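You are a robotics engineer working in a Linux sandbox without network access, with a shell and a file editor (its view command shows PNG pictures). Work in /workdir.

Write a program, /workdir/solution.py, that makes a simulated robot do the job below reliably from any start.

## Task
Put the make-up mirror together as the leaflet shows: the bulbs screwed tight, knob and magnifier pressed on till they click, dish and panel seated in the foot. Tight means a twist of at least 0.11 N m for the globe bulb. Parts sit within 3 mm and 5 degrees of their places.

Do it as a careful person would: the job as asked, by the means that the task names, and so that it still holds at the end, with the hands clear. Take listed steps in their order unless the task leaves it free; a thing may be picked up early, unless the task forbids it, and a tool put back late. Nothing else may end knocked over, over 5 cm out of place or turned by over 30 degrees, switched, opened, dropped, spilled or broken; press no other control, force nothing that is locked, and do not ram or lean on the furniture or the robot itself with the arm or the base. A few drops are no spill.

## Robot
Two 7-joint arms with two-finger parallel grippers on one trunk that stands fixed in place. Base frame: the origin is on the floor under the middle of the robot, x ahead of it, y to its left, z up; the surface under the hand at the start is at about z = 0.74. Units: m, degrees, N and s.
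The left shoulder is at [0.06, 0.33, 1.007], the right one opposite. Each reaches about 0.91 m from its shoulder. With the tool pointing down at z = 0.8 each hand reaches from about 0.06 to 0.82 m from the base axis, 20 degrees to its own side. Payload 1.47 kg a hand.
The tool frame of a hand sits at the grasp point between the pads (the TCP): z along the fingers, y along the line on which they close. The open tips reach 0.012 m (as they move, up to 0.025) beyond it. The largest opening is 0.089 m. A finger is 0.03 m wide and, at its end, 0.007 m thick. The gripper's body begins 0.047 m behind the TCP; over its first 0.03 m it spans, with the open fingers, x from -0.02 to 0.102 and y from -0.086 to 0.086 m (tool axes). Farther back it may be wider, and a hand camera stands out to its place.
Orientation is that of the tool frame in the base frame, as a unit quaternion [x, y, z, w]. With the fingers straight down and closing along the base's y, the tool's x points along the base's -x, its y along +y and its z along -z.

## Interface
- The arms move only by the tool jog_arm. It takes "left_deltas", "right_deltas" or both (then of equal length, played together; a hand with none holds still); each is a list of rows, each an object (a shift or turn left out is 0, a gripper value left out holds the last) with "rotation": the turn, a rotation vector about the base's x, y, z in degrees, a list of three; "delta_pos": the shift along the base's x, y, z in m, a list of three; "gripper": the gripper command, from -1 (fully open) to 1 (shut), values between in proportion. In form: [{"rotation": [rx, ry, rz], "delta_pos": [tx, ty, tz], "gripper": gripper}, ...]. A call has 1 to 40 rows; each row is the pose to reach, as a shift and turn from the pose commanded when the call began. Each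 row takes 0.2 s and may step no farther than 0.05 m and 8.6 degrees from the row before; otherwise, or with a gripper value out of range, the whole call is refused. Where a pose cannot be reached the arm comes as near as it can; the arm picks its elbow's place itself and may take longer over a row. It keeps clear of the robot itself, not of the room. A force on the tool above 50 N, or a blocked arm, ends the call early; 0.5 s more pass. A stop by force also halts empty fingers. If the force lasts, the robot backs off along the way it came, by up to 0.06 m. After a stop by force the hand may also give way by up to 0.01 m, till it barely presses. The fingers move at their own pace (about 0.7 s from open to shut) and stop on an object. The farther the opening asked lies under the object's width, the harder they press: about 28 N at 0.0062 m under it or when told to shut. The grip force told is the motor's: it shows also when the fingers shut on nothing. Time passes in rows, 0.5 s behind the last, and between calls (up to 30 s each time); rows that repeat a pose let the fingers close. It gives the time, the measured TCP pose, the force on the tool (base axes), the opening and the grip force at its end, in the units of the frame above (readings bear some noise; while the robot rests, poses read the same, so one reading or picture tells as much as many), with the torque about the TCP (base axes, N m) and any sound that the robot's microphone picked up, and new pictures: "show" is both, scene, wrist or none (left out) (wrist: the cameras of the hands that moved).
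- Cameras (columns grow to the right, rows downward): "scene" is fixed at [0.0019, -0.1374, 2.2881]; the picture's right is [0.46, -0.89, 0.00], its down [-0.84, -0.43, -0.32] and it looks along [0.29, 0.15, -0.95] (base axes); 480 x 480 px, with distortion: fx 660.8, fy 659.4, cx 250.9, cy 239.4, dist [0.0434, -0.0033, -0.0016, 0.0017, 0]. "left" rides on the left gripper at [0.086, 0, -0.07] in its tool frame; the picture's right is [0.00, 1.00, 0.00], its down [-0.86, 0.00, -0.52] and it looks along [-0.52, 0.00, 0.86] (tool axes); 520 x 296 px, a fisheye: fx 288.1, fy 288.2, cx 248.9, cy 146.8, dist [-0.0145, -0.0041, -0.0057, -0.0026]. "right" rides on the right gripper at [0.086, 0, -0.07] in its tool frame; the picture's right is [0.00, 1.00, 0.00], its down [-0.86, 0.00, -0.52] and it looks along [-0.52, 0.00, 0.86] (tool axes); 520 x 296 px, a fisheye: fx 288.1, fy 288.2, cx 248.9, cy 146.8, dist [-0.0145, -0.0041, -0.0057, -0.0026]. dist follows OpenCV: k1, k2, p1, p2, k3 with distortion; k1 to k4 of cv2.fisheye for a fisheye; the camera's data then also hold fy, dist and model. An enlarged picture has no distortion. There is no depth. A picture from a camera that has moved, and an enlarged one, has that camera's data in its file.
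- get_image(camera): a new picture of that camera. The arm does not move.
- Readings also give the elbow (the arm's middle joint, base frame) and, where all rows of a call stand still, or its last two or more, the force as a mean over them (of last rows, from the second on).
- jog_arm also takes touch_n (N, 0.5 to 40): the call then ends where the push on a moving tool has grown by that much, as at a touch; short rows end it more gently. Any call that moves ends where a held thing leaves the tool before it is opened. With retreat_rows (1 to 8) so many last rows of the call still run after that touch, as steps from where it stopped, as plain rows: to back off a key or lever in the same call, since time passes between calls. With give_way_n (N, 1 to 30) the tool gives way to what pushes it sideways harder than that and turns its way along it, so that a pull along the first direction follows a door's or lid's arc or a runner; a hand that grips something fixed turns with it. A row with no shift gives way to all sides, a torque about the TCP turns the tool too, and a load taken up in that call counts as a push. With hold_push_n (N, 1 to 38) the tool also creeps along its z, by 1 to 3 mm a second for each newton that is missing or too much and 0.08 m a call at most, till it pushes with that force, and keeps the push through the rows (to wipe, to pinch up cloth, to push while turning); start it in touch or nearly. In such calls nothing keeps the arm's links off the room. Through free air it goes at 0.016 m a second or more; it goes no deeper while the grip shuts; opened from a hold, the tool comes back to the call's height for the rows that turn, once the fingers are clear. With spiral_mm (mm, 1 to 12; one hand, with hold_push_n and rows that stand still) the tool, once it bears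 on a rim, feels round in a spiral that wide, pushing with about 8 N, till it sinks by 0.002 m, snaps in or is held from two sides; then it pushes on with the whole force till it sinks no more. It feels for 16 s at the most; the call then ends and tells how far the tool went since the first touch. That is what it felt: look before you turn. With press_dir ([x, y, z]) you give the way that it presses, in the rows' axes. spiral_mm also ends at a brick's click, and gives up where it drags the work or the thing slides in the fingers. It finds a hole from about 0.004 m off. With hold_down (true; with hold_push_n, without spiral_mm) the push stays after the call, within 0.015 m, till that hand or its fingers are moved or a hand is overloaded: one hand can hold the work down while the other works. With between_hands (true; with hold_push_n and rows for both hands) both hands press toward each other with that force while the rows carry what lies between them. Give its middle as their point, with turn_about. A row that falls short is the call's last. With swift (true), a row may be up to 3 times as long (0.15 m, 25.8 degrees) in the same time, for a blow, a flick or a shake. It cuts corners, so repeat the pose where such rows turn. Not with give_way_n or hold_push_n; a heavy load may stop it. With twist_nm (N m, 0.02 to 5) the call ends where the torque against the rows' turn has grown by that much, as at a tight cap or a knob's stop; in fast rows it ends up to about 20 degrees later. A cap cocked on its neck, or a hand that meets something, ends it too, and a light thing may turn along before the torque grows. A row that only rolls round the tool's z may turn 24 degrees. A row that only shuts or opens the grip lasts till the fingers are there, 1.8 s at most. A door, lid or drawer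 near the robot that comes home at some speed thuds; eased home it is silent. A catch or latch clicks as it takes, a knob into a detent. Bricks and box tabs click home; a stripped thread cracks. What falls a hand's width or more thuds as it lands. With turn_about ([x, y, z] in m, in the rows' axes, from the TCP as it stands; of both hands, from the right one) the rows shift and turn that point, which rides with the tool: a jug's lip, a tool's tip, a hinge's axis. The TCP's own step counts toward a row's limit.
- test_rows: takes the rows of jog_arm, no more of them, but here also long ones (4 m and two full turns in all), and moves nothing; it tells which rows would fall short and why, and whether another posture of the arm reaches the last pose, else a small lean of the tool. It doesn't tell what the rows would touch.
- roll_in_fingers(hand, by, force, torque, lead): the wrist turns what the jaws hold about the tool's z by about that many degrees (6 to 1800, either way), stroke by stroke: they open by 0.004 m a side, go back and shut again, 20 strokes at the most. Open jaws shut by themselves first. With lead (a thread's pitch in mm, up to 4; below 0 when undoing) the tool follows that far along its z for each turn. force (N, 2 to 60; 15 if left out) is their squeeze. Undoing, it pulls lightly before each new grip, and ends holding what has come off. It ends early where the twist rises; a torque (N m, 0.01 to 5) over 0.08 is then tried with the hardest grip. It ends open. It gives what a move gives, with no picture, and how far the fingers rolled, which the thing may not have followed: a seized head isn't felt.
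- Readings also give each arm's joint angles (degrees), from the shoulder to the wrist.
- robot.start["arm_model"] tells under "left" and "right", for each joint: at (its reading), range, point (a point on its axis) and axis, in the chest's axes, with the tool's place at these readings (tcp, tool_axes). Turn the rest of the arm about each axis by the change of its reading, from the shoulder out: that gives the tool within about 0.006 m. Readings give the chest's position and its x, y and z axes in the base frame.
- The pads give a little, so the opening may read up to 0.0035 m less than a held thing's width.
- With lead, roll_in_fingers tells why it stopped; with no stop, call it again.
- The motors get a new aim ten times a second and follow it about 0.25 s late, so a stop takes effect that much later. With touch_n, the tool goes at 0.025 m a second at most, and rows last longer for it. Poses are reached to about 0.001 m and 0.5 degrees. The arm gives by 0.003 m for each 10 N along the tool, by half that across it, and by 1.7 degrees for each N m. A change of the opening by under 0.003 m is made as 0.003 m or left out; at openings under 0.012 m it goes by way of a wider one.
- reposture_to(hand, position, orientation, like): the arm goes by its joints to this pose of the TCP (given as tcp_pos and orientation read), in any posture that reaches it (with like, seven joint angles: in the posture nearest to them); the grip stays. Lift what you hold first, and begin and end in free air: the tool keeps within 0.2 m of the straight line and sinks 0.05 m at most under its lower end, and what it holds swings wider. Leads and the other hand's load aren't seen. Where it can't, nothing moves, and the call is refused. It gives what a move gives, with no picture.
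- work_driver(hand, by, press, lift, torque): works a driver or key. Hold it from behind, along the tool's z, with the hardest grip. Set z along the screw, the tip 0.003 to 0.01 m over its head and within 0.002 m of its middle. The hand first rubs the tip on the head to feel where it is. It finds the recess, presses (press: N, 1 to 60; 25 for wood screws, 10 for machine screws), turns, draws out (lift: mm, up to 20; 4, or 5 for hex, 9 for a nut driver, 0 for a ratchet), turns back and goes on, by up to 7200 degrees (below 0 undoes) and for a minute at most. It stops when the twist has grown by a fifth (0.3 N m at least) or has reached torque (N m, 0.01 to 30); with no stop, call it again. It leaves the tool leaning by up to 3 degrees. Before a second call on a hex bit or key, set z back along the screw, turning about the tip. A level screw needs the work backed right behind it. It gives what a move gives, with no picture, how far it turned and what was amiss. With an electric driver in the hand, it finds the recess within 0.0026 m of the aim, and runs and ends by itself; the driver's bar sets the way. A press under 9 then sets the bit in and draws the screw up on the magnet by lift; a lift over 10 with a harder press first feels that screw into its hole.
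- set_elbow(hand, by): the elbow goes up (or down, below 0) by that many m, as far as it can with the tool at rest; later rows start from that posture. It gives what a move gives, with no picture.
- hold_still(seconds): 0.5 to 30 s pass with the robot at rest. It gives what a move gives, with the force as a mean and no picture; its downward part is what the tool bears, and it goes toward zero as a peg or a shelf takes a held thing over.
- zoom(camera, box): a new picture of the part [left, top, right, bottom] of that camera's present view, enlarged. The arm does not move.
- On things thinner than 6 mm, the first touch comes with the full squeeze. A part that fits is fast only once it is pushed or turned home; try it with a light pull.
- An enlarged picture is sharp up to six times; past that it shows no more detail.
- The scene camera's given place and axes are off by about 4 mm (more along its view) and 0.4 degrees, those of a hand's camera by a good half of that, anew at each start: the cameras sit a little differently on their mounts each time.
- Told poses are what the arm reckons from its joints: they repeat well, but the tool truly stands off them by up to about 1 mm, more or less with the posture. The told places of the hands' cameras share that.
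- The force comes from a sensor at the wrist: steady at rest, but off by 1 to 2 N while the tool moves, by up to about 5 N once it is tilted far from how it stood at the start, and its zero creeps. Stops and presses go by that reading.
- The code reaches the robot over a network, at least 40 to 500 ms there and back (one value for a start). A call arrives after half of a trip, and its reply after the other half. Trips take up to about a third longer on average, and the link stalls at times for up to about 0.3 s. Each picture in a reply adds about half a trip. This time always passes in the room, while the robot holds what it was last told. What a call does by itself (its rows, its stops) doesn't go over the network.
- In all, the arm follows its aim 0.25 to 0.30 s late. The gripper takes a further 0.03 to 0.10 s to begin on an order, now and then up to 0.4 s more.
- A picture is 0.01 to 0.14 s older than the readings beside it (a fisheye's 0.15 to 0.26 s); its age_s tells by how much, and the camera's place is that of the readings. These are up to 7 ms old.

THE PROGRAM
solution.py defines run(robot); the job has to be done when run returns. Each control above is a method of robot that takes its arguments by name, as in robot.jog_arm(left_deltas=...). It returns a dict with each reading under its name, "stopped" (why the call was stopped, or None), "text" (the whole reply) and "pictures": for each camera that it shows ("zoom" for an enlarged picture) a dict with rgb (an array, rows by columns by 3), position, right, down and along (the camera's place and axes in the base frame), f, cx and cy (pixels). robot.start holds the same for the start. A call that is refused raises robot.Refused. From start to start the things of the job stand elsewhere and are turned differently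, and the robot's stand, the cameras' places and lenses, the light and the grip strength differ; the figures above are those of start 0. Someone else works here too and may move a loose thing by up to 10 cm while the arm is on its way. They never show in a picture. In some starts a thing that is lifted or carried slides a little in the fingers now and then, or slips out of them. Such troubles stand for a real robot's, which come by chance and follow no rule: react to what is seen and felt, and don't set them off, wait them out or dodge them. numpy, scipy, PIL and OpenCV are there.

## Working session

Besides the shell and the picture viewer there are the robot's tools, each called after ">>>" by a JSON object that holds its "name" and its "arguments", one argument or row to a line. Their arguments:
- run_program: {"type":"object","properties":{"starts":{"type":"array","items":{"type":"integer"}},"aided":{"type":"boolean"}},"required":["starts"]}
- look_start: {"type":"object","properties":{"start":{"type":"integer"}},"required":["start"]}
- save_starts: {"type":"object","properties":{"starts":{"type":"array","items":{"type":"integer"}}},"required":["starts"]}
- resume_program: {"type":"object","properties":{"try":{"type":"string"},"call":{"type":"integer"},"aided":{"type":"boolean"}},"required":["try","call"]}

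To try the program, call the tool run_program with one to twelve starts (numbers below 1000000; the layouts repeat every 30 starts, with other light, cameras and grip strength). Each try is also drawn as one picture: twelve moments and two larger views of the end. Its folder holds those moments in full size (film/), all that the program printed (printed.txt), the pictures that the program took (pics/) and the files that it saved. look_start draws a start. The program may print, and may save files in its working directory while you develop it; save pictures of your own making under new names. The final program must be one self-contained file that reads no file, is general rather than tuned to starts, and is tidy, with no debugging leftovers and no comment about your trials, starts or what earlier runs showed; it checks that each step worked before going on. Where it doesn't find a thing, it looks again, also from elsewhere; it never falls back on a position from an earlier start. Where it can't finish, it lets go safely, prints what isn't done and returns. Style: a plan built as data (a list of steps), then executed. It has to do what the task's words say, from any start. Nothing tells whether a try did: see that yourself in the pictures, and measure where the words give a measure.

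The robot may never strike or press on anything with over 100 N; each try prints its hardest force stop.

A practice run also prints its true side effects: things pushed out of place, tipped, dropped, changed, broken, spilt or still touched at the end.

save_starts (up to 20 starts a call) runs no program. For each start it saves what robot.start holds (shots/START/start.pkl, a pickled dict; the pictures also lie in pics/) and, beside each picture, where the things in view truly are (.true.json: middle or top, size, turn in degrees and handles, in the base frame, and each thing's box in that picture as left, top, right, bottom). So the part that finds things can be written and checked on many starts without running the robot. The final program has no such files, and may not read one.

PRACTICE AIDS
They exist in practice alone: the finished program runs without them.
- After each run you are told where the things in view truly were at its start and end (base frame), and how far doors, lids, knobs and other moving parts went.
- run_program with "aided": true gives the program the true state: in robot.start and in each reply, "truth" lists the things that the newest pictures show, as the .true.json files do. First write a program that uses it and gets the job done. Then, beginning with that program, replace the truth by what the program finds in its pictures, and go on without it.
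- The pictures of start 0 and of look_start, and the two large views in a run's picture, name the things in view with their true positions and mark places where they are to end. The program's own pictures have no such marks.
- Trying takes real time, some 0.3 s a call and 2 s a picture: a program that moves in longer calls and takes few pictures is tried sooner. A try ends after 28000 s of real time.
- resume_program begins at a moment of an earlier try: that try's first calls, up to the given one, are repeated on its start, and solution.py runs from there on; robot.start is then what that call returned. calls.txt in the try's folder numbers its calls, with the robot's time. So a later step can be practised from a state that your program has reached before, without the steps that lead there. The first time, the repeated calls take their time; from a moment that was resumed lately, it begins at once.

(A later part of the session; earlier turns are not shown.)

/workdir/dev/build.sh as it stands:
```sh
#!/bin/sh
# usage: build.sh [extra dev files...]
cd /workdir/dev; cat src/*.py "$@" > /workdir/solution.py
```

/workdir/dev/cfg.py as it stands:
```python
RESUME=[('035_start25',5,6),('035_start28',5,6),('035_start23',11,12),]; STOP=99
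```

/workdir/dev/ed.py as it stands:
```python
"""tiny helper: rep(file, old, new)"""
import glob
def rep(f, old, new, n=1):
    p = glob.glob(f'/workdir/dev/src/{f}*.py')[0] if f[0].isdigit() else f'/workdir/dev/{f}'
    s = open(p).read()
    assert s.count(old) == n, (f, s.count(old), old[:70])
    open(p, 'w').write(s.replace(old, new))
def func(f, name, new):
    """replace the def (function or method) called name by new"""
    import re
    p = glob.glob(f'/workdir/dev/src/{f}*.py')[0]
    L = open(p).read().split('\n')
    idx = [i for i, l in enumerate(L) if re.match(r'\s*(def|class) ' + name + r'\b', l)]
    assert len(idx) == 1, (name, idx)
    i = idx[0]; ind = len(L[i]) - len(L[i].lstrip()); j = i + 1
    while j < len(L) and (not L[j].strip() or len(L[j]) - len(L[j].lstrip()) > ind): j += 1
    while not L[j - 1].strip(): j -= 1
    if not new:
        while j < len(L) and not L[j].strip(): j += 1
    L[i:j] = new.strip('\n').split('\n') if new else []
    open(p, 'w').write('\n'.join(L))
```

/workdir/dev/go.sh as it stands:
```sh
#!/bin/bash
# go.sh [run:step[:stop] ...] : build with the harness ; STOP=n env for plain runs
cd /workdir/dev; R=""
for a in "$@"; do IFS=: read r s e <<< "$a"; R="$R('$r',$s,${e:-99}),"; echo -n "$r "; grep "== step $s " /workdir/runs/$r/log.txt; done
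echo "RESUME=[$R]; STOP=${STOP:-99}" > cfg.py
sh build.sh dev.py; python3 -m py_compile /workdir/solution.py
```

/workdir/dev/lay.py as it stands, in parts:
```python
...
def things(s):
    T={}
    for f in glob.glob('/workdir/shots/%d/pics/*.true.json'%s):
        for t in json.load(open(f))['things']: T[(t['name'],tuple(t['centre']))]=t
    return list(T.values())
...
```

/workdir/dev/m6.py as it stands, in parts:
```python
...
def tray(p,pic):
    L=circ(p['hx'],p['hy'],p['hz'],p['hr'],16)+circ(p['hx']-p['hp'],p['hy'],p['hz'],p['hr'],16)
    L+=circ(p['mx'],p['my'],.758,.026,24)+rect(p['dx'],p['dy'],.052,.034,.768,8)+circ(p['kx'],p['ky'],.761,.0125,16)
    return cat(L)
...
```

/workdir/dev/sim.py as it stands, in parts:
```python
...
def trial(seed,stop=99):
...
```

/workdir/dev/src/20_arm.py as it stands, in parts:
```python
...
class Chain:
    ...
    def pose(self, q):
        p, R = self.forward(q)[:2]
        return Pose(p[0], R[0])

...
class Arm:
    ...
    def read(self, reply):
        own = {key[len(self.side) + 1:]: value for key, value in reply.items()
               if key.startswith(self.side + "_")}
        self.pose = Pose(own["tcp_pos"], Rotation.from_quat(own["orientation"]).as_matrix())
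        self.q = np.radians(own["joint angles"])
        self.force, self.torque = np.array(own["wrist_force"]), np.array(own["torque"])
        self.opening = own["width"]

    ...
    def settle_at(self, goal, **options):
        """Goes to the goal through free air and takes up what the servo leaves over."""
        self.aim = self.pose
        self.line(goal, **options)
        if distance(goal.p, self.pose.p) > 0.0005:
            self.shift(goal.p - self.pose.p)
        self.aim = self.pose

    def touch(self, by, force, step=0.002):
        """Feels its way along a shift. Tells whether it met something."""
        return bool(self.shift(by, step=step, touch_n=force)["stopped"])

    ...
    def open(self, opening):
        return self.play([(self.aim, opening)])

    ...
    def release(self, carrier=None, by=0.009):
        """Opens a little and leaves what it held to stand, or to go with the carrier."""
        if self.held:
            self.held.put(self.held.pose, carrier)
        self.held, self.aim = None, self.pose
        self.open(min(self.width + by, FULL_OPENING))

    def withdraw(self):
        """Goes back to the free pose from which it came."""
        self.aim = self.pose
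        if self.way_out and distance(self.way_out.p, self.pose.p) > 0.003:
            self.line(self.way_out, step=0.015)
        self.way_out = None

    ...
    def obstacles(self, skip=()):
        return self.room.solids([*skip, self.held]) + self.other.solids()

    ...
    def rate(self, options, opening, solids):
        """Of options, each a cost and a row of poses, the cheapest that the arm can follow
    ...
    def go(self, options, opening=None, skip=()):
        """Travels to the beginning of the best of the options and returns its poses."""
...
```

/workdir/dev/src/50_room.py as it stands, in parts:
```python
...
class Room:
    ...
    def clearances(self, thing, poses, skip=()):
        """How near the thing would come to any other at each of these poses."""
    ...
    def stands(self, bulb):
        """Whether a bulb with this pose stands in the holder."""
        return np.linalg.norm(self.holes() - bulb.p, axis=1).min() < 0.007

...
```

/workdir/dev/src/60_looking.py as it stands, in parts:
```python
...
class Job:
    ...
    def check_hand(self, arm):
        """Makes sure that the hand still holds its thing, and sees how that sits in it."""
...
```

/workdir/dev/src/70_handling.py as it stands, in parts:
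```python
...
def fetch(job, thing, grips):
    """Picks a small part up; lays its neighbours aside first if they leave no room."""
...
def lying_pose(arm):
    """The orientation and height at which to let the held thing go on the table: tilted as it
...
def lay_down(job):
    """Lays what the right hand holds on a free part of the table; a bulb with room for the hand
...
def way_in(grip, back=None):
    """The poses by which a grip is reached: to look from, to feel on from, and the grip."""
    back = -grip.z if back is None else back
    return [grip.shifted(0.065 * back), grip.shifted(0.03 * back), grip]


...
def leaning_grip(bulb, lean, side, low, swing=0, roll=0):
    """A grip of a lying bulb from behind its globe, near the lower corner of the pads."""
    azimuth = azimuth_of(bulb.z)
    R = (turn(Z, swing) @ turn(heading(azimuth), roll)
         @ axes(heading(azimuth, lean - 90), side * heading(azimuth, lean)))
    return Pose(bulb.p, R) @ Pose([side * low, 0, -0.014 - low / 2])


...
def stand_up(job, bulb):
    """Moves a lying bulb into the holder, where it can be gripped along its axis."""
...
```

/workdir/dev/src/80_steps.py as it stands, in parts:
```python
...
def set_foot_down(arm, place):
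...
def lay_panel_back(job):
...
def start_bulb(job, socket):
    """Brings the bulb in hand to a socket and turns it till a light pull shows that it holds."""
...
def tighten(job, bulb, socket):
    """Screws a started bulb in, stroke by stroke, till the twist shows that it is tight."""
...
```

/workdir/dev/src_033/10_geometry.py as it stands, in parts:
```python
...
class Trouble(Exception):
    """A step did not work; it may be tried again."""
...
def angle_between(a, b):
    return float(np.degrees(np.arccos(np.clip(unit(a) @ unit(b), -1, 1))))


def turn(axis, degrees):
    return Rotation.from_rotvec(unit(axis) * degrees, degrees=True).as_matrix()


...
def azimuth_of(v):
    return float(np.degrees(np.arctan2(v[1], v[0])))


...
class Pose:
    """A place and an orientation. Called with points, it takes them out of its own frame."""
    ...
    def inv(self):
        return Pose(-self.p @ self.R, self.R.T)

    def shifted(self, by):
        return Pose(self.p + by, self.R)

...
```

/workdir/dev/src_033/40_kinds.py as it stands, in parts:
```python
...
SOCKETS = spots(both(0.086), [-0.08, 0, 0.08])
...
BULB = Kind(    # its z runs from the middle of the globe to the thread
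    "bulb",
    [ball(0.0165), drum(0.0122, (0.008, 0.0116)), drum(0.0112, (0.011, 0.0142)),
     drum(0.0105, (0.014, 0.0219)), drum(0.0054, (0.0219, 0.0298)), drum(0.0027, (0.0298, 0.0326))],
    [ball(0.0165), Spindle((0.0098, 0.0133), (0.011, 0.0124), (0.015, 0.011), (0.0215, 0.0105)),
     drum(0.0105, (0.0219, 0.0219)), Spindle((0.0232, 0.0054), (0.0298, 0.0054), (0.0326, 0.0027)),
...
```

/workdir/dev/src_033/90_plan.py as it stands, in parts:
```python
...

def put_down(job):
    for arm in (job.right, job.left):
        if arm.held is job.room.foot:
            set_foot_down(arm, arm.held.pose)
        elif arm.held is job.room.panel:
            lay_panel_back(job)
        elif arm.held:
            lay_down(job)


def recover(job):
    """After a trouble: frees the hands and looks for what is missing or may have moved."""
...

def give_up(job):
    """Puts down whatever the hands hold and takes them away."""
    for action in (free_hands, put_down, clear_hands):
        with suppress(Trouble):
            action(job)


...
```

>>> {"name": "resume_program", "arguments": {
  "try": "035_start23",
  "call": 514
}}

```text
start 23: the program ran to its end; ended at 1407 s after 369 calls; force stops 0; side effects: vm panel is still touched; picture: runs/038_start23/film.png
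truly, at the start (base frame, m): mirror foot middle [0.448, 0.122, 0.762], turned 9.0 degrees; mirror panel middle [0.4, 0.36, 0.782], turned -80.0 degrees; pink ring dish middle [0.463, -0.179, 0.756], turned -161.0 degrees; globe bulb middle [0.386, -0.053, 0.771], turned 90.0 degrees; globe bulb middle [0.448, -0.053, 0.771], turned 90.0 degrees; globe bulb middle [0.51, -0.053, 0.771], turned 90.0 degrees; globe bulb middle [0.417, -0.274, 0.756], turned -131.0 degrees; globe bulb middle [0.385, -0.11, 0.771], turned -163.0 degrees; globe bulb middle [0.515, -0.246, 0.76], turned -100.0 degrees; dimmer knob middle [0.37, -0.181, 0.752], turned 90.0 degrees; round magnifier middle [0.59, -0.199, 0.747], turned 40.0 degrees; blue parts tray middle [0.448, -0.125, 0.749], turned -90.0 degrees; mirror leaflet middle [0.755, 0.103, 0.873], turned -96.0 degrees; foam mirror rest middle [0.414, 0.362, 0.755], turned -80.0 degrees
truly, at the end (base frame, m): mirror foot middle [0.54, 0.148, 0.762], turned -80.0 degrees; mirror panel middle [0.551, 0.15, 0.882], turned -80.0 degrees; pink ring dish middle [0.505, 0.178, 0.78], turned -80.0 degrees; globe bulb middle [0.516, 0.231, 0.896], turned 100.0 degrees; globe bulb middle [0.547, 0.062, 0.976], turned 101.0 degrees; globe bulb middle [0.517, 0.231, 0.976], turned -79.0 degrees; globe bulb middle [0.516, 0.231, 0.816], turned 100.0 degrees; globe bulb middle [0.547, 0.062, 0.896], turned -80.0 degrees; globe bulb middle [0.547, 0.062, 0.816], turned 100.0 degrees; dimmer knob middle [0.517, 0.107, 0.785], turned 100.0 degrees; round magnifier middle [0.59, -0.199, 0.747], turned 40.0 degrees; blue parts tray middle [0.447, -0.125, 0.749], turned -90.0 degrees; mirror leaflet middle [0.755, 0.103, 0.873], turned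 -96.0 degrees; foam mirror rest middle [0.414, 0.362, 0.755], turned -80.0 degrees
The mirror is put together.
```

```bash
cd /workdir; grep -v "^   \.[0-9]* [0-9]*s r jog.*j7 [-0-9]* *$" runs/038_start23/log.txt | cut -c1-210 | grep -v twist_nm | head -150
```

```text
== step 11 screw in bulb 5 at call 514 0s real 0
  rate aim_camera 96 options cost 0.8 0.2s [0.67 -0.62 -0.41] [0.24 -0.34 0.91]
   .515 893s r rep [0.4783 -0.0807 0.9261] w0.0396 F [0.5 1.4 -0.8] Tz-0.00 [55 8 2 141 -100 72 72] 
   .516 895s r rep [0.4290 -0.1789 0.8468] w0.0396 F [-0.6 -0.2 0.4] Tz-0.03 [51 11 2 143 -75 71 158] 
  look  #519 magnifier [0.5897 -0.1980 0.7540] d [-1.5 2.2 -0.0] rot [0.00 -0.00 1.00] m [0.80 0.80] seen [1.00]
  look  #520 bulb [0.5105 -0.2506 0.7565] d [-0.4 0.1 0.0] rot [0.52 0.68 0.51] m [0.49 0.41 0.41 0.40 0.41 0.84] seen [1.00]
  rate take 0 options cost inf 0.1s
  rate take 0 options cost inf 0.1s
  rate aim_camera 96 options cost 0.0 0.2s [0.67 -0.62 -0.41] [0.23 -0.35 0.91]
   .521 899s r rep [0.4281 -0.1798 0.8468] w0.0396 F [-0.6 -0.2 0.3] Tz-0.03 [51 11 2 143 -75 70 158] 
  look  #524 magnifier [0.5897 -0.1980 0.7540] d [-0.0 0.0 -0.0] rot [0.00 -0.00 1.00] m [0.81 0.81] seen [1.00]
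  look  #525 bulb [0.5102 -0.2505 0.7565] d [-0.3 0.1 0.0] rot [0.52 0.68 0.52] m [0.53 0.70 0.51 0.47 0.41 0.85] seen [1.00]
  rate take 480 options cost 6.5 0.4s [-0.21 0.16 -0.97] [-0.61 -0.79 -0.00]
   .526 903s r rep [0.4283 -0.2460 0.8620] w0.0396 F [-1.1 -0.9 1.0] Tz-0.06 [28 8 0 128 -30 71 138] 
   .527 905s r rep [0.5299 -0.2612 0.8395] w0.0396 F [0.4 0.8 -0.1] Tz-0.01 [5 18 -1 114 12 59 125] 
   .529 910s r jog [0.5232 -0.2566 0.8063] w0.0462 F [0.5 0.9 0.1] Tz-0.01 j7 124 {'touch_n': 5}
  look  #531 bulb [0.5110 -0.2513 0.7549] d [0.8 -0.8 -1.6] rot [0.53 0.68 0.51] m [0.43 0.59 0.52 0.34 0.42 0.86] seen [1.00]
   .534 918s r jog [0.5172 -0.2524 0.7742] w0.0462 F [0.5 0.8 0.4] Tz-0.02 j7 123 {'touch_n': 5}
  measure  #539 bulb [0.5235 -0.2608 0.8208] d [-0.3 0.1 -0.1] rot [0.54 0.71 0.45] m [0.86 0.85 0.87 0.86 0.32 0.86] seen [0.96]
  rate lay_down 386 options cost 2.8 1.4s [-0.53 0.20 -0.82] [-0.85 -0.11 0.52]
   .540 928s r rep [0.5222 -0.3011 0.8164] w0.0337 F [0.4 1.2 0.0] Tz-0.01 [10 37 -15 92 18 86 165] 
   .542 932s r jog [0.5215 -0.3017 0.7731] w0.0337 F [0.2 0.9 0.7] Tz0.00 j7 164 {'touch_n': 2.5}
  rate aim_camera 96 options cost 0.5 0.1s [-0.46 -0.16 -0.87] [0.07 -0.99 0.14]
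   .545 936s r rep [0.4884 -0.2829 0.8806] w0.0422 F [-0.4 0.1 0.5] Tz-0.02 [10 21 -1 103 -4 85 98] 
  look  #548 bulb [0.5130 -0.2908 0.7565] d [4.5 7.1 -1.9] rot [0.96 0.03 -0.28] m [0.45 0.49 0.46 0.44 0.37 0.71] seen [1.00]
  look  #549 bulb [0.4229 -0.2676 0.7565] d [0.3 -0.9 0.0] rot [-0.64 -0.77 0.03] m [0.33 0.41 0.31 0.41 0.38 0.66] seen [1.00]
   .550 942s r rep [0.4410 -0.2323 0.8297] w0.0422 F [-1.4 -1.0 1.3] Tz-0.07 [33 33 -2 104 -25 92 157] 
   .552 947s r jog [0.4341 -0.2464 0.7978] w0.0466 F [-1.8 -0.8 1.4] Tz-0.07 j7 158 {'touch_n': 5}
  look  #554 bulb [0.4228 -0.2679 0.7567] d [-0.1 -0.3 0.2] rot [-0.65 -0.76 0.02] m [0.39 0.39 0.45 0.37 0.39 0.42] seen [1.00]
   .557 955s r jog [0.4270 -0.2584 0.7714] w0.0466 F [-1.5 -1.1 1.0] Tz-0.07 j7 160 {'touch_n': 5}
  measure  #562 bulb [0.4356 -0.2424 0.8123] d [-1.0 -0.1 2.0] rot [-0.65 -0.76 0.03] m [0.78 0.74 0.75 0.66 0.69 0.74] seen [0.96]
  rate stand_up 144 options cost 4.5 0.2s [-0.43 0.48 -0.76] [0.75 -0.27 -0.60]
   .563 964s r rep [0.4408 -0.1709 0.8534] w0.0340 F [-0.5 0.1 0.2] Tz-0.03 [20 28 -0 100 4 90 89] 
   .564 966s r rep [0.5236 -0.1220 0.8330] w0.0340 F [1.1 2.4 -1.2] Tz-0.02 [10 33 -0 98 35 76 19] 
  measure  #566 tray [0.4459 -0.1233 0.7570] d [-2.9 4.1 0.0] rot [0.0 0.0 -1.5] m [0.72 0.72] seen [0.81]
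  measure  #567 bulb [0.5111 -0.1114 0.8228] d [0.0 -0.1 -0.7] rot [-0.01 -0.00 -1.00] m [0.78 0.78 0.75 0.73 0.37 0.78] seen [0.97]
   .570 973s r jog [0.5207 -0.1199 0.7903] w0.0340 F [1.0 2.0 -0.2] Tz-0.01 j7 16 {'touch_n': 2.5} STOP
  insert bulb lead 0.007 short -2.1 lateral [0.1 -0.1 0.0] calls 3
  rate take 120 options cost 0.7 0.5s [0.00 0.00 -1.00] [1.00 0.00 0.00]
   .574 978s r rep [0.5079 -0.1085 0.8593] w0.0400 F [0.3 0.8 0.4] Tz-0.00 [29 13 -3 119 1 47 26] 
   .576 983s r jog [0.5082 -0.1083 0.8247] w0.0474 F [0.4 0.4 0.4] Tz-0.01 j7 26 {'touch_n': 5}
  look  #578 bulb [0.5082 -0.1097 0.7795] d [0.2 -1.0 -0.0] rot [0.00 0.00 -1.00] m [0.89 0.89 0.89 0.89 0.89 0.89] seen [1.00]
   .581 990s r jog [0.5082 -0.1095 0.7947] w0.0474 F [0.4 0.3 0.3] Tz-0.01 j7 26 {'touch_n': 5}
  measure  #586 bulb [0.5080 -0.1083 0.8434] d [-0.3 -0.1 0.9] rot [-0.01 0.01 -1.00] m [0.79 0.79 0.79 0.47 0.53 0.79] seen [0.89]
   .587 997s r rep [0.4175 -0.0462 0.9016] w0.0329 F [-1.1 -0.3 0.4] Tz-0.03 [59 13 0 121 -49 73 42] 
   .588 999s r rep [0.4259 0.0630 0.9084] w0.0329 F [0.3 0.6 -0.7] Tz-0.01 [69 24 2 116 -78 78 50] 
   .589 1000s r rep [0.4611 0.2218 0.8149] w0.0329 F [1.3 2.4 -2.3] Tz0.01 [71 53 -0 98 -117 77 64] 
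  measure  #591 panel [0.5461 0.1484 0.8957] d [0.4 -0.9 0.2] rot [-0.0 -0.0 -0.0] m [0.87 0.87] seen [0.11]
  measure  #592 bulb [0.4774 0.2246 0.8152] d [0.1 -0.3 0.4] rot [0.99 0.16 0.01] m [0.80 0.80 0.79 0.79 0.28 0.79] seen [0.87]
   .594 1006s r jog [0.4867 0.2250 0.8158] w0.0329 F [1.0 3.3 -1.7] Tz0.00 j7 64 {'touch_n': 2.5} STOP
  insert bulb lead 0.004 short -1.2 lateral [-0.0 0.1 0.1] calls 2
  tight after 1032
== step 12 screw in bulb 6 at call 714 1172s real 511
  rate aim_camera 96 options cost 0.9 0.2s [0.41 -0.76 -0.51] [0.65 -0.15 0.75]
   .715 1174s r rep [0.4627 0.0239 0.8612] w0.0403 F [-0.2 0.4 -0.9] Tz-0.02 [64 33 2 115 -82 81 112] 
   .716 1175s r rep [0.4816 -0.1938 0.8535] w0.0403 F [-1.4 -0.8 -0.4] Tz-0.06 [42 19 0 126 -61 73 114] 
  look  #719 bulb [0.5127 -0.2904 0.7565] d [-0.4 0.5 -0.0] rot [0.96 0.08 -0.28] m [0.44 0.32 0.31 0.33 0.36 0.61] seen [1.00]
  rate take 74 options cost 4.4 1.2s [0.80 -0.12 -0.59] [0.59 -0.09 0.80]
   .720 1181s r rep [0.4735 -0.2848 0.8296] w0.0403 F [0.4 1.1 -0.7] Tz-0.01 [19 -4 -9 156 -148 29 162] 
   .722 1186s r jog [0.4895 -0.2864 0.7976] w0.0474 F [0.4 1.0 -0.6] Tz-0.01 j7 169 {'touch_n': 5}
  look  #724 bulb [0.5128 -0.2910 0.7557] d [0.1 -0.6 -0.8] rot [0.94 0.04 -0.33] m [0.34 0.35 0.41 0.33 0.31 0.45] seen [1.00]
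   .726 1193s r jog [0.5025 -0.2892 0.7713] w0.0474 F [0.4 1.0 -0.8] Tz-0.01 j7 172 {'touch_n': 5}
  measure  #731 bulb [0.4842 -0.2857 0.8131] d [-0.2 -0.1 0.7] rot [0.95 0.04 -0.31] m [0.80 0.79 0.71 0.75 0.73 0.74] seen [0.92]
  rate stand_up 144 options cost 3.2 1.0s [0.05 0.35 -0.93] [-0.59 -0.74 -0.31]
   REFUSED reposture_to was refused: it found no way there; nothing moved [18 -4 -8 156 -148 29 162] [19 4 -2 130 -159 -28 8] [0.411 -0.152 0.866]
   .732 1202s r rep [0.4555 -0.2004 0.8342] w0.0333 F [0.7 0.6 -1.1] Tz-0.01 [20 0 -6 143 -155 1 87] 
   REFUSED reposture_to was refused: it found no way there; nothing moved [20 0 -6 143 -155 1 87] [19 4 -2 130 -159 -28 8] [0.411 -0.152 0.866]
   .733 1204s r rep [0.4356 -0.1721 0.8463] w0.0333 F [1.1 1.2 -0.6] Tz-0.02 [16 2 -0 136 -158 -13 49] 
   .734 1205s r rep [0.4113 -0.1515 0.8663] w0.0333 F [1.0 1.4 -0.8] Tz0.00 [13 4 5 130 -160 -28 9] 
   .735 1208s r rep [0.3792 -0.1200 0.8377] w0.0333 F [0.8 1.6 -0.8] Tz0.00 [16 13 0 127 -146 -36 -64] 
  measure  #737 tray [0.4480 -0.1239 0.7570] d [2.1 -0.6 0.0] rot [0.0 -0.0 0.3] m [0.86 0.86] seen [0.68]
  measure  #738 bulb [0.3827 -0.1087 0.8229] d [1.0 0.3 -0.7] rot [0.02 0.03 -1.00] m [0.77 0.76 0.79 0.23 0.25 0.79] seen [0.94]
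   .740 1213s r jog [0.3829 -0.1186 0.7948] w0.0333 F [1.0 1.5 -0.6] Tz-0.00 j7 -68 {'touch_n': 2.5}
  insert bulb lead 0.007 short -2.6 lateral [0.4 0.4 0.0] calls 2
  rate take 120 options cost 1.4 0.4s [0.00 0.00 -1.00] [-0.26 -0.97 0.00]
   .744 1219s r rep [0.3780 -0.1156 0.8838] w0.0396 F [0.5 1.0 -0.4] Tz0.00 [42 15 -21 115 -157 -51 -56] 
   .745 1220s r rep [0.3857 -0.1088 0.8589] w0.0396 F [0.1 0.5 -0.4] Tz-0.01 [67 26 -44 109 -157 -54 -62] 
   .747 1225s r jog [0.3863 -0.1089 0.8249] w0.0462 F [-0.1 0.0 -0.4] Tz0.00 j7 -64 {'touch_n': 5}
  look  #749 bulb [0.3863 -0.1096 0.7795] d [0.3 -0.7 -0.0] rot [0.00 0.00 -1.00] m [0.82 0.82 0.82 0.40 0.82 0.82] seen [1.00]
   .752 1232s r jog [0.3866 -0.1097 0.7941] w0.0462 F [0.3 0.4 0.2] Tz-0.01 j7 -67 {'touch_n': 5}
  measure  #757 bulb [0.3860 -0.1090 0.8438] d [-0.2 -0.1 0.6] rot [0.00 0.01 -1.00] m [0.74 0.74 0.74 0.74 0.42 0.74] seen [0.89]
   .758 1241s r rep [0.4400 0.0121 0.8029] w0.0329 F [1.0 1.7 -1.3] Tz-0.01 [61 17 -18 132 -134 17 -6] 
   .759 1243s r rep [0.4925 0.0510 0.8655] w0.0329 F [1.2 2.8 -2.4] Tz0.00 [58 29 1 133 -132 78 76] 
   .760 1244s r rep [0.4923 0.0516 0.8150] w0.0329 F [1.1 2.8 -2.3] Tz0.01 [58 38 1 129 -132 83 80] 
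  measure  #762 panel [0.5460 0.1483 0.8960] d [-0.1 -0.1 0.2] rot [-0.0 0.0 -0.0] m [0.84 0.84] seen [0.11]
  measure  #763 bulb [0.5078 0.0539 0.8153] d [-0.0 -0.0 0.3] rot [0.99 0.16 0.02] m [0.74 0.75 0.75 0.76 0.31 0.75] seen [0.89]
   .766 1250s r jog [0.5180 0.0554 0.8161] w0.0329 F [1.1 2.7 -1.9] Tz0.01 j7 80 {'touch_n': 2.5} STOP
  insert bulb lead 0.004 short -0.9 lateral [0.0 -0.1 0.2] calls 3
   .778 1265s r rep [0.4675 0.0470 0.8477] w0.0403 F [1.5 2.2 -2.3] Tz0.00 [30 35 31 137 -138 93 137] 
   .779 1266s r rep [0.4793 0.0483 0.8154] w0.0403 F [1.3 2.4 -2.7] Tz0.01 [12 52 45 134 -152 105 109] 
  tight after 912
!! The mirror is put together.
== end 881 calls 1407s real 881
```

```bash
sleep 560; cat /tmp/s0.txt /tmp/s1.txt | wc -l; cat /tmp/s0.txt /tmp/s1.txt | grep "|\|FAIL" | cut -c1-300
```

```text
102
```

```bash
cd /workdir/dev; python3 - <<'EOF'
from ed import *
func('90','put_down','''def put_down(job):
    for arm in (job.right, job.left):
        if arm.held is job.room.foot:
            set_foot_down(arm, arm.held.pose)
        elif arm.held is job.room.panel:
            lay_panel_back(job)
        elif arm.held in job.room.bulbs:
            stand_up(job, arm.held)
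        elif arm.held:
            lay_down(job)
''')
func('90','give_up','''def give_up(job):
    """Puts down whatever the hands hold, with a second try at that, and takes them away."""
    for action in (free_hands, put_down, free_hands, put_down, clear_hands):
        with suppress(Trouble):
            action(job)
''')
EOF
./go.sh 035_start25:5:5; echo "PANEL_HOLDS={(0.04,26):0}" >> cfg.py; cat cfg.py; cat /tmp/s0.txt /tmp/s1.txt | wc -l; cat /tmp/s0.txt /tmp/s1.txt | grep "|\|FAIL" | cut -c1-300
```

```text
035_start25 == step 5 seat the panel at call 134 200s real 261
RESUME=[('035_start25',5,5),]; STOP=99
PANEL_HOLDS={(0.04,26):0}
102
```

>>> {"name": "resume_program", "arguments": {
  "try": "035_start25",
  "call": 134
}}

```text
start 25: the program ran to its end; ended at 269 s after 37 calls; force stops 0; side effects: none; picture: runs/039_start25/film.png
truly, at the start (base frame, m): mirror foot middle [0.537, 0.123, 0.762], turned 155.0 degrees; mirror panel middle [0.504, 0.404, 0.782], turned -100.0 degrees; pink ring dish middle [0.626, -0.113, 0.752], turned -37.0 degrees; globe bulb middle [0.417, -0.05, 0.771], turned 90.0 degrees; globe bulb middle [0.479, -0.05, 0.771], turned 90.0 degrees; globe bulb middle [0.541, -0.051, 0.771], turned 90.0 degrees; globe bulb middle [0.462, -0.183, 0.76], turned 139.0 degrees; globe bulb middle [0.645, -0.26, 0.756], turned 64.0 degrees; globe bulb middle [0.54, -0.152, 0.76], turned 83.0 degrees; dimmer knob middle [0.4, -0.178, 0.752], turned 90.0 degrees; round magnifier middle [0.467, -0.257, 0.747], turned -172.0 degrees; blue parts tray middle [0.478, -0.122, 0.749], turned -90.0 degrees; foam mirror rest middle [0.518, 0.402, 0.755], turned -100.0 degrees; mirror leaflet middle [0.819,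 0.124, 0.873], turned -77.0 degrees
truly, at the end (base frame, m): mirror foot middle [0.557, 0.147, 0.762], turned -90.0 degrees; mirror panel middle [0.568, 0.147, 0.882], turned -90.0 degrees; pink ring dish middle [0.528, 0.183, 0.78], turned -90.0 degrees; globe bulb middle [0.417, -0.05, 0.771], turned 90.0 degrees; globe bulb middle [0.479, -0.05, 0.771], turned 90.0 degrees; globe bulb middle [0.541, -0.051, 0.771], turned 90.0 degrees; globe bulb middle [0.473, -0.167, 0.761], turned 57.0 degrees; globe bulb middle [0.645, -0.26, 0.756], turned 64.0 degrees; globe bulb middle [0.575, -0.166, 0.761], turned -22.0 degrees; dimmer knob middle [0.527, 0.111, 0.785], turned 119.0 degrees; foam mirror rest middle [0.518, 0.402, 0.755], turned -99.0 degrees; blue parts tray middle [0.478, -0.122, 0.749], turned -90.0 degrees; mirror leaflet middle [0.819, 0.124, 0.873], turned -77.0 degrees
The mirror is put together.
```

```bash
cd /workdir; cut -c1-200 runs/039_start25/log.txt; cat /tmp/s0.txt /tmp/s1.txt | wc -l; cat /tmp/s0.txt /tmp/s1.txt | grep "|\|FAIL" | cut -c1-300; ps aux | grep sim.py | head
```

```text
== step 5 seat the panel at call 134 0s real 0
   .135 203s r rep [0.3298 -0.2507 1.0803] w0.0427 F [-0.3 0.1 0.7] Tz0.01 [-7 -41 16 132 10 88 140] 
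   .136 206s l rep [0.5017 0.3891 0.9861] w0.0703 F [0.1 -0.1 -0.1] Tz0.01 [-2 6 0 106 -11 83 162] 
  look  #138 panel [0.5188 0.4010 0.7880] d [0.1 -0.5 -0.0] rot [-0.0 -0.0 -0.0] m [0.92 0.92] seen [0.91]
   .139 210s l jog [0.5021 0.3883 0.9863] w0.0536 F [0.2 0.0 0.1] Tz0.02 j7 162 
   .140 214s l rep [0.5682 0.5396 0.8942] w0.0536 F [-0.2 -0.1 -0.4] Tz0.03 [-42 37 1 88 48 87 -42] 
  measure  #142 panel [0.5181 0.4013 0.7880] d [-0.7 0.3 0.0] rot [-0.0 0.0 -0.2] m [0.91 0.91] seen [0.77]
   .143 217s l jog [0.5729 0.5230 0.8118] w0.0536 F [-0.1 -0.2 -0.2] Tz0.03 j7 -48 
   .144 223s l jog [0.5846 0.4859 0.7838] w0.0536 F [-0.2 -0.1 -0.3] Tz0.02 j7 -49 {'touch_n': 5}
   .145 224s l jog [0.5839 0.4848 0.7953] w0.0539 F [0.4 0.6 -2.2] Tz0.07 j7 -50 
   .146 225s l jog [0.5823 0.4859 0.8071] w0.0536 F [0.9 0.4 -2.1] Tz0.07 j7 -53 
   .147 227s l jog [0.5818 0.4866 0.8200] w0.0536 F [0.4 -0.5 -2.1] Tz0.04 j7 -55 
   .148 228s l jog [0.5796 0.4861 0.8349] w0.0536 F [0.7 0.4 -2.3] Tz0.04 j7 -57 
   .149 229s l jog [0.5794 0.4883 0.8303] w0.0441 F [0.2 -1.0 -2.0] Tz0.02 j7 -57 
   .150 230s l jog [0.5789 0.4906 0.8257] w0.0343 F [-0.2 -1.1 -2.2] Tz0.01 j7 -57 
   .151 231s l jog [0.5789 0.4928 0.8206] w0.0248 F [-0.5 -0.3 -2.1] Tz0.01 j7 -57 
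   .152 233s l jog [0.5786 0.4937 0.8184] w0.0189 F [0.9 -0.3 -1.5] Tz0.01 j7 -57 
   .153 234s l jog [0.5785 0.4937 0.8184] w0.0185 F [0.0 -0.1 -0.1] Tz-0.07 j7 -57 
   .154 237s l jog [0.5790 0.4944 0.8772] w0.0178 F [-0.1 -0.2 -4.9] Tz0.40 j7 -53 
   .155 240s l jog [0.4622 0.5008 1.0192] w0.0178 F [0.1 -0.2 -4.7] Tz0.39 j7 -47 
   .156 244s l jog [0.4615 0.5012 1.0177] w0.0178 F [0.4 0.0 -4.8] Tz-0.09 j7 -124 
   .157 245s l rep [0.5721 0.2545 0.9898] w0.0178 F [0.2 -0.3 -4.7] Tz-0.10 [-33 46 16 102 81 114 -141] 
  rate aim_camera 48 options cost 1.7 0.4s [0.43 0.24 -0.87] [-0.90 0.11 -0.42]
   .158 251s r rep [0.4141 0.1111 0.9598] w0.0427 F [-0.2 -0.2 0.7] Tz-0.01 [34 4 19 124 -29 28 -101] 
  rate aim_camera 48 options cost 1.1 0.2s [0.87 0.39 -0.30] [0.49 -0.69 0.53]
   .161 256s r rep [0.4287 0.0259 0.9178] w0.0427 F [-0.9 -0.2 1.3] Tz-0.01 [35 -1 18 147 -140 44 -146] 
  measure  #163 foot [0.5566 0.1467 0.7758] d [-0.7 0.0 0.8] rot [-0.0 -0.0 -0.0] m [0.90 0.91] seen [0.77]
  measure  #163 panel [0.5620 0.1461 0.9420] d [-0.5 -0.3 -3.6] rot [2.8 -0.2 0.2] m [0.89 0.90 0.38 0.36 0.37 0.90] seen [0.65]
   .164 259s l jog [0.5721 0.2575 0.9729] w0.0178 F [0.4 -0.4 -4.8] Tz-0.09 j7 -143 
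   .165 260s l jog [0.5719 0.2563 0.9739] w0.0178 F [0.2 -0.5 -4.7] Tz-0.08 j7 -143 
  measure  #167 panel [0.5615 0.1470 0.9302] d [0.0 0.6 -0.8] rot [0.3 -0.0 0.0] m [0.89 0.89] seen [0.67]
   .168 262s l jog [0.5721 0.2571 0.9705] w0.0178 F [0.3 -0.4 -4.9] Tz-0.09 j7 -143 
   .169 266s l jog [0.5722 0.2566 0.9390] w0.0178 F [0.9 -0.9 -3.7] Tz0.09 j7 -145 {'touch_n': 6} STOP
  insert panel lead 0.027 short 0.6 lateral [0.3 -0.6 0.0] calls 2
   .170 268s l jog [0.5723 0.2567 0.9392] w0.0374 F [0.2 -0.5 -0.3] Tz-0.08 j7 -145 
   .171 269s l jog [0.5722 0.3090 0.9088] w0.0374 F [0.0 -0.5 -0.3] Tz-0.10 j7 -144 
!! The mirror is put together.
== end 171 calls 269s real 81
102
agent     6739  0.0  0.0   4320  2632 ?        S    01:53   0:00 grep sim.py
```

```bash
cd /workdir/dev; tail -2 /tmp/s0.txt | cut -c1-200; pkill -f sim.py; (nohup python3 sim.py 43 60 > /tmp/s2.txt 2>&1 &); cat > /tmp/t9.py <<'EOF'
import sys
src=open('/workdir/dev/sim.py').read().split("if __name__")[0]; exec(src)
def wrap(n):
    f=globals()[n]
    def g(job,*a,**k):
        t=a[0] if a else job.right.held
        sys.stdout.write(f'{n} {t.name} {t.pose.p} z {t.pose.z} {[x.__name__ for x in a[1:2] if callable(x)]}\n'); sys.stdout.flush()
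        try: r=f(job,*a,**k)
        except Trouble as e: sys.stdout.write(f'   {n} -> {e}\n'); raise
        sys.stdout.write(f'   {n} done {t.pose.p} {t.pose.z}\n'); G[0]=job
        return r
    globals()[n]=g
G=[0]
for n in ('take','lay_down','stand_up'): wrap(n)
_l=layout
def layout(job,seed):
    s=_l(job,seed); room=job.room
    sys.stdout.write(f'tray {room.tray.pose.p} {azimuth_of(room.tray.pose.x)} wall {room.wall} leaflet {room.leaflet.pose.p}\n')
    for t in room.things[4:]: sys.stdout.write(f'    {t.name} {t.pose.p} {room.tray.pose.inv()(t.pose.p)} {t.pose.z}\n')
    return s
trial(int(sys.argv[1]))
EOF
timeout 90 python3 /tmp/t9.py 42 | head -90
```

```text
40 ok 39s moves 537 stand [ 0.1  -0.05] foam 0.52,0.38,-91 work 0.45,0.12,-70
41 ok 42s moves 641 stand [ 0.1 -0.1] foam 0.54,0.28,-89 work 0.50,0.04,-90
tray [ 0.395 -0.163  0.757] 3.55262452306855 wall -0.54 leaflet [0.666 0.038 0.74 ]
    knob [ 0.321 -0.224  0.761] [-0.078 -0.056  0.004] [0. 0. 1.]
    dish [ 0.368 -0.226  0.768] [-0.031 -0.061  0.011] [0. 0. 1.]
    magnifier [ 0.438 -0.35   0.754] [ 0.031 -0.189 -0.003] [0. 0. 1.]
    bulb [ 0.329 -0.095  0.779] [-0.062  0.072  0.022] [-0. -0. -1.]
    bulb [ 0.39  -0.091  0.779] [0.    0.072 0.022] [-0. -0. -1.]
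    bulb [ 0.452 -0.087  0.779] [0.062 0.072 0.022] [-0. -0. -1.]
    bulb [ 0.332 -0.152  0.779] [-0.062  0.015  0.022] [-0. -0. -1.]
    bulb [ 0.351 -0.316  0.756] [-0.054 -0.15  -0.001] [0.408 0.903 0.139]
    bulb [ 0.428 -0.219  0.76 ] [ 0.029 -0.058  0.003] [-0.192  0.981  0.017]
take knob [ 0.321 -0.224  0.761] z [0. 0. 1.] ['flat_grips']
   take done [ 0.321 -0.224  0.826] [0. 0. 1.]
take dish [ 0.368 -0.226  0.768] z [0. 0. 1.] ['flat_grips']
   take done [ 0.368 -0.226  0.833] [0. 0. 1.]
take bulb [ 0.452 -0.087  0.779] z [-0. -0. -1.] ['upright_grips']
   take done [ 0.452 -0.087  0.844] [ 0.  0. -1.]
take bulb [ 0.39  -0.091  0.779] z [-0. -0. -1.] ['upright_grips']
   take done [ 0.39  -0.091  0.844] [ 0.  0. -1.]
take bulb [ 0.329 -0.095  0.779] z [-0. -0. -1.] ['upright_grips']
   take done [ 0.329 -0.095  0.844] [ 0.  0. -1.]
take bulb [ 0.332 -0.152  0.779] z [-0. -0. -1.] ['upright_grips']
   take done [ 0.332 -0.152  0.844] [ 0.  0. -1.]
stand_up bulb [ 0.428 -0.219  0.76 ] z [-0.192  0.981  0.017] []
take bulb [ 0.428 -0.219  0.76 ] z [-0.192  0.981  0.017] ['leaning_grips']
   take done [ 0.433 -0.247  0.819] [-0.192  0.981  0.017]
   stand_up done [ 0.456 -0.144  0.779] [-0. -0. -1.]
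take bulb [ 0.456 -0.144  0.779] z [-0. -0. -1.] ['upright_grips']
   take done [ 0.456 -0.144  0.844] [ 0.  0. -1.]
stand_up bulb [ 0.351 -0.316  0.756] z [0.408 0.903 0.139] []
take bulb [ 0.351 -0.316  0.756] z [0.408 0.903 0.139] ['leaning_grips']
   take -> there is no room to grip the bulb
take bulb [ 0.351 -0.316  0.756] z [0.408 0.903 0.139] ['steep_grips']
   take done [ 0.351 -0.316  0.822] [0.408 0.903 0.139]
lay_down bulb [ 0.351 -0.316  0.822] z [0.408 0.903 0.139] []
   lay_down done [ 0.335 -0.393  0.758] [ 0.921  0.348 -0.174]
   stand_up done [ 0.335 -0.393  0.758] [ 0.921  0.348 -0.174]
stand_up bulb [ 0.335 -0.393  0.758] z [ 0.921  0.348 -0.174] []
take bulb [ 0.335 -0.393  0.756] z [ 0.921  0.348 -0.174] ['leaning_grips']
   take -> there is no room to grip the bulb
take bulb [ 0.335 -0.393  0.756] z [ 0.921  0.348 -0.174] ['steep_grips']
   take done [ 0.335 -0.393  0.822] [ 0.921  0.348 -0.174]
lay_down bulb [ 0.335 -0.393  0.822] z [ 0.921  0.348 -0.174] []
   lay_down done [ 0.335 -0.393  0.758] [ 0.921  0.348 -0.174]
   stand_up done [ 0.335 -0.393  0.758] [ 0.921  0.348 -0.174]
stand_up bulb [ 0.335 -0.393  0.758] z [ 0.921  0.348 -0.174] []
take bulb [ 0.335 -0.393  0.756] z [ 0.921  0.348 -0.174] ['leaning_grips']
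   take -> there is no room to grip the bulb
take bulb [ 0.335 -0.393  0.756] z [ 0.921  0.348 -0.174] ['steep_grips']
   take done [ 0.335 -0.393  0.822] [ 0.921  0.348 -0.174]
lay_down bulb [ 0.335 -0.393  0.822] z [ 0.921  0.348 -0.174] []
   lay_down done [ 0.335 -0.393  0.758] [ 0.921  0.348 -0.174]
   stand_up done [ 0.335 -0.393  0.758] [ 0.921  0.348 -0.174]
stand_up bulb [ 0.335 -0.393  0.758] z [ 0.921  0.348 -0.174] []
take bulb [ 0.335 -0.393  0.756] z [ 0.921  0.348 -0.174] ['leaning_grips']
   take -> there is no room to grip the bulb
take bulb [ 0.335 -0.393  0.756] z [ 0.921  0.348 -0.174] ['steep_grips']
   take done [ 0.335 -0.393  0.822] [ 0.921  0.348 -0.174]
lay_down bulb [ 0.335 -0.393  0.822] z [ 0.921  0.348 -0.174] []
   lay_down done [ 0.335 -0.393  0.758] [ 0.921  0.348 -0.174]
   stand_up done [ 0.335 -0.393  0.758] [ 0.921  0.348 -0.174]
stand_up bulb [ 0.335 -0.393  0.758] z [ 0.921  0.348 -0.174] []
take bulb [ 0.335 -0.393  0.756] z [ 0.921  0.348 -0.174] ['leaning_grips']
   take -> there is no room to grip the bulb
take bulb [ 0.335 -0.393  0.756] z [ 0.921  0.348 -0.174] ['steep_grips']
   take done [ 0.335 -0.393  0.822] [ 0.921  0.348 -0.174]
lay_down bulb [ 0.335 -0.393  0.822] z [ 0.921  0.348 -0.174] []
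   lay_down done [ 0.335 -0.393  0.758] [ 0.921  0.348 -0.174]
   stand_up done [ 0.335 -0.393  0.758] [ 0.921  0.348 -0.174]
stand_up bulb [ 0.335 -0.393  0.758] z [ 0.921  0.348 -0.174] []
take bulb [ 0.335 -0.393  0.756] z [ 0.921  0.348 -0.174] ['leaning_grips']
   take -> there is no room to grip the bulb
take bulb [ 0.335 -0.393  0.756] z [ 0.921  0.348 -0.174] ['steep_grips']
   take done [ 0.335 -0.393  0.822] [ 0.921  0.348 -0.174]
lay_down bulb [ 0.335 -0.393  0.822] z [ 0.921  0.348 -0.174] []
   lay_down done [ 0.335 -0.393  0.758] [ 0.921  0.348 -0.174]
   stand_up done [ 0.335 -0.393  0.758] [ 0.921  0.348 -0.174]
stand_up bulb [ 0.335 -0.393  0.758] z [ 0.921  0.348 -0.174] []
take bulb [ 0.335 -0.393  0.756] z [ 0.921  0.348 -0.174] ['leaning_grips']
   take -> there is no room to grip the bulb
take bulb [ 0.335 -0.393  0.756] z [ 0.921  0.348 -0.174] ['steep_grips']
   take done [ 0.335 -0.393  0.822] [ 0.921  0.348 -0.174]
lay_down bulb [ 0.335 -0.393  0.822] z [ 0.921  0.348 -0.174] []
   lay_down done [ 0.335 -0.393  0.758] [ 0.921  0.348 -0.174]
   stand_up done [ 0.335 -0.393  0.758] [ 0.921  0.348 -0.174]
stand_up bulb [ 0.335 -0.393  0.758] z [ 0.921  0.348 -0.174] []
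take bulb [ 0.335 -0.393  0.756] z [ 0.921  0.348 -0.174] ['leaning_grips']
   take -> there is no room to grip the bulb
take bulb [ 0.335 -0.393  0.756] z [ 0.921  0.348 -0.174] ['steep_grips']
   take done [ 0.335 -0.393  0.822] [ 0.921  0.348 -0.174]
lay_down bulb [ 0.335 -0.393  0.822] z [ 0.921  0.348 -0.174] []Traceback (most recent call last):
  File "/tmp/t9.py", line 21, in <module>
    trial(int(sys.argv[1]))
    ~~~~~^^^^^^^^^^^^^^^^^^
  File "<string>", line 107, in trial
BrokenPipeError: [Errno 32] Broken pipe
Exception ignored on flushing sys.stdout:
BrokenPipeError: [Errno 32] Broken pipe
```

```bash
cd /workdir/dev; python3 - <<'EOF'
from ed import *
func('80','fit_bulb','''def take_bulb(job):
    """Gets a bulb into the right hand along its axis; a lying one by way of the holder."""
    arm, room = job.right, job.room
    for _ in range(4):
        bulb = arm.held or min((bulb for bulb in room.bulbs if not bulb.carrier),
                               key=lambda bulb: (not room.stands(bulb.pose), -bulb.pose.p[1]))
        if not arm.held and angle_between(bulb.pose.z, -Z) < 10:
            fetch(job, bulb, upright_grips)
        if arm.held and angle_between(bulb.local.z, Z) < 18:
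            return
        stand_up(job, bulb)
    raise Trouble("no bulb can be gripped along its axis")


def fit_bulb(job, number):
    if number not in job.in_socket:
        take_bulb(job)
        job.in_socket[number] = start_bulb(job, SOCKETS[number])
    tighten(job, job.in_socket[number], SOCKETS[number])
''')
func('70','lay_down','''def lay_down(job):
    """Lays what the right hand holds on a free part of the table; a bulb so that the hand can
    come at it from behind its globe."""
    arm, room, thing = job.right, job.room, job.right.held
    job.check_hand(arm)
    R, height = lying_pose(arm)
    places = [Pose([*room.tray.pose.p[:2] + (x, y), height], turn(Z, by) @ R)
              for x, y, by in product(np.arange(-0.06, 0.22, 0.03), np.arange(-0.26, 0.02, 0.03),
                                      range(0, 360, 45))]
    options, above_table = [], arm.obstacles()[1:]
    for place, free in zip(places, room.clearances(thing, places)):
        if free > 0.012 and place.p[1] > room.wall + 0.1:
            cost, grip = 100 * max(0.0, 0.045 - free), place @ thing.local.inv()
            if thing.kind is BULB:
                later = leaning_grip(place, max(20, angle_between(place.z, -Z) - 36), 1, 0.006)
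                cost += min(10, arm.rate([(0, way_in(later))], 0.047, above_table)[0])
            options.append((cost, [grip.shifted(0.04 * Z), grip]))
    grip = arm.go(options)[-1]
    arm.settle_at(grip.shifted(0.006 * Z))
    arm.touch(-0.009 * Z, 2.5, step=0.001)
    arm.release()
    arm.withdraw()
''')
EOF
timeout 200 python3 /tmp/t9.py 42 | tail -22; cat /tmp/s2.txt | cut -c1-200
```

```text
take bulb [ 0.428 -0.219  0.76 ] z [-0.192  0.981  0.017] ['leaning_grips']
   take done [ 0.433 -0.247  0.819] [-0.192  0.981  0.017]
   stand_up done [ 0.456 -0.144  0.779] [-0. -0. -1.]
take bulb [ 0.456 -0.144  0.779] z [-0. -0. -1.] ['upright_grips']
   take done [ 0.456 -0.144  0.844] [ 0.  0. -1.]
stand_up bulb [ 0.351 -0.316  0.756] z [0.408 0.903 0.139] []
take bulb [ 0.351 -0.316  0.756] z [0.408 0.903 0.139] ['leaning_grips']
   take -> there is no room to grip the bulb
take bulb [ 0.351 -0.316  0.756] z [0.408 0.903 0.139] ['steep_grips']
   take done [ 0.351 -0.316  0.822] [0.408 0.903 0.139]
lay_down bulb [ 0.351 -0.316  0.822] z [0.408 0.903 0.139] []
   lay_down done [ 0.335 -0.393  0.758] [-0.405 -0.898 -0.174]
   stand_up done [ 0.335 -0.393  0.758] [-0.405 -0.898 -0.174]
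stand_up bulb [ 0.335 -0.393  0.758] z [-0.405 -0.898 -0.174] []
take bulb [ 0.335 -0.393  0.756] z [-0.405 -0.898 -0.174] ['leaning_grips']
   take done [ 0.348 -0.363  0.813] [-0.405 -0.898 -0.174]
   stand_up done [ 0.394 -0.148  0.779] [-0. -0. -1.]
take bulb [ 0.394 -0.148  0.779] z [-0. -0. -1.] ['upright_grips']
   take done [ 0.394 -0.148  0.844] [ 0.  0. -1.]
take magnifier [ 0.438 -0.35   0.754] z [0. 0. 1.] ['flat_grips']
   take done [ 0.438 -0.35   0.819] [0. 0. 1.]
42 ok 52s moves 595 stand [ 0.   -0.05] foam 0.36,0.38,-78 work 0.51,0.10,-90
43 ok 29s moves 544 stand [ 0.1  -0.05] foam 0.51,0.32,-78 work 0.57,0.08,-80
44 ok 41s moves 577 stand [0.1 0. ] foam 0.47,0.42,-105 work 0.48,0.16,-70
45 ok 34s moves 642 stand [ 0.15 -0.05] foam 0.56,0.37,-76 work 0.49,0.11,-80
46 ok 31s moves 575 stand [ 0.1 -0.1] foam 0.55,0.25,-84 work 0.62,0.01,-90
47 ok 34s moves 585 stand [ 0.   -0.05] foam 0.46,0.32,-104 work 0.56,0.08,-90
48 ok 38s moves 565 stand [0. 0.] foam 0.42,0.42,-86 work 0.48,0.18,-70
49 ok 34s moves 574 stand [0. 0.] foam 0.42,0.35,-77 work 0.56,0.12,-90
50 ok 24s moves 596 stand [ 0.15 -0.05] foam 0.53,0.35,-110 work 0.51,0.10,-70
51 ok 33s moves 576 stand [ 0.05 -0.1 ] foam 0.49,0.26,-76 work 0.59,0.03,-90
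52 ok 39s moves 563 stand [ 0.15 -0.05] foam 0.56,0.38,-95 work 0.50,0.11,-70
```

```bash
cd /workdir/dev; sleep 200; cat /tmp/s2.txt | grep -c ok; grep "|\|FAIL" /tmp/s2.txt; (nohup python3 sim.py 120 260 > /tmp/s0.txt 2>&1 &) ; ./go.sh; cat cfg.py
```

```text
17
RESUME=[]; STOP=99
```

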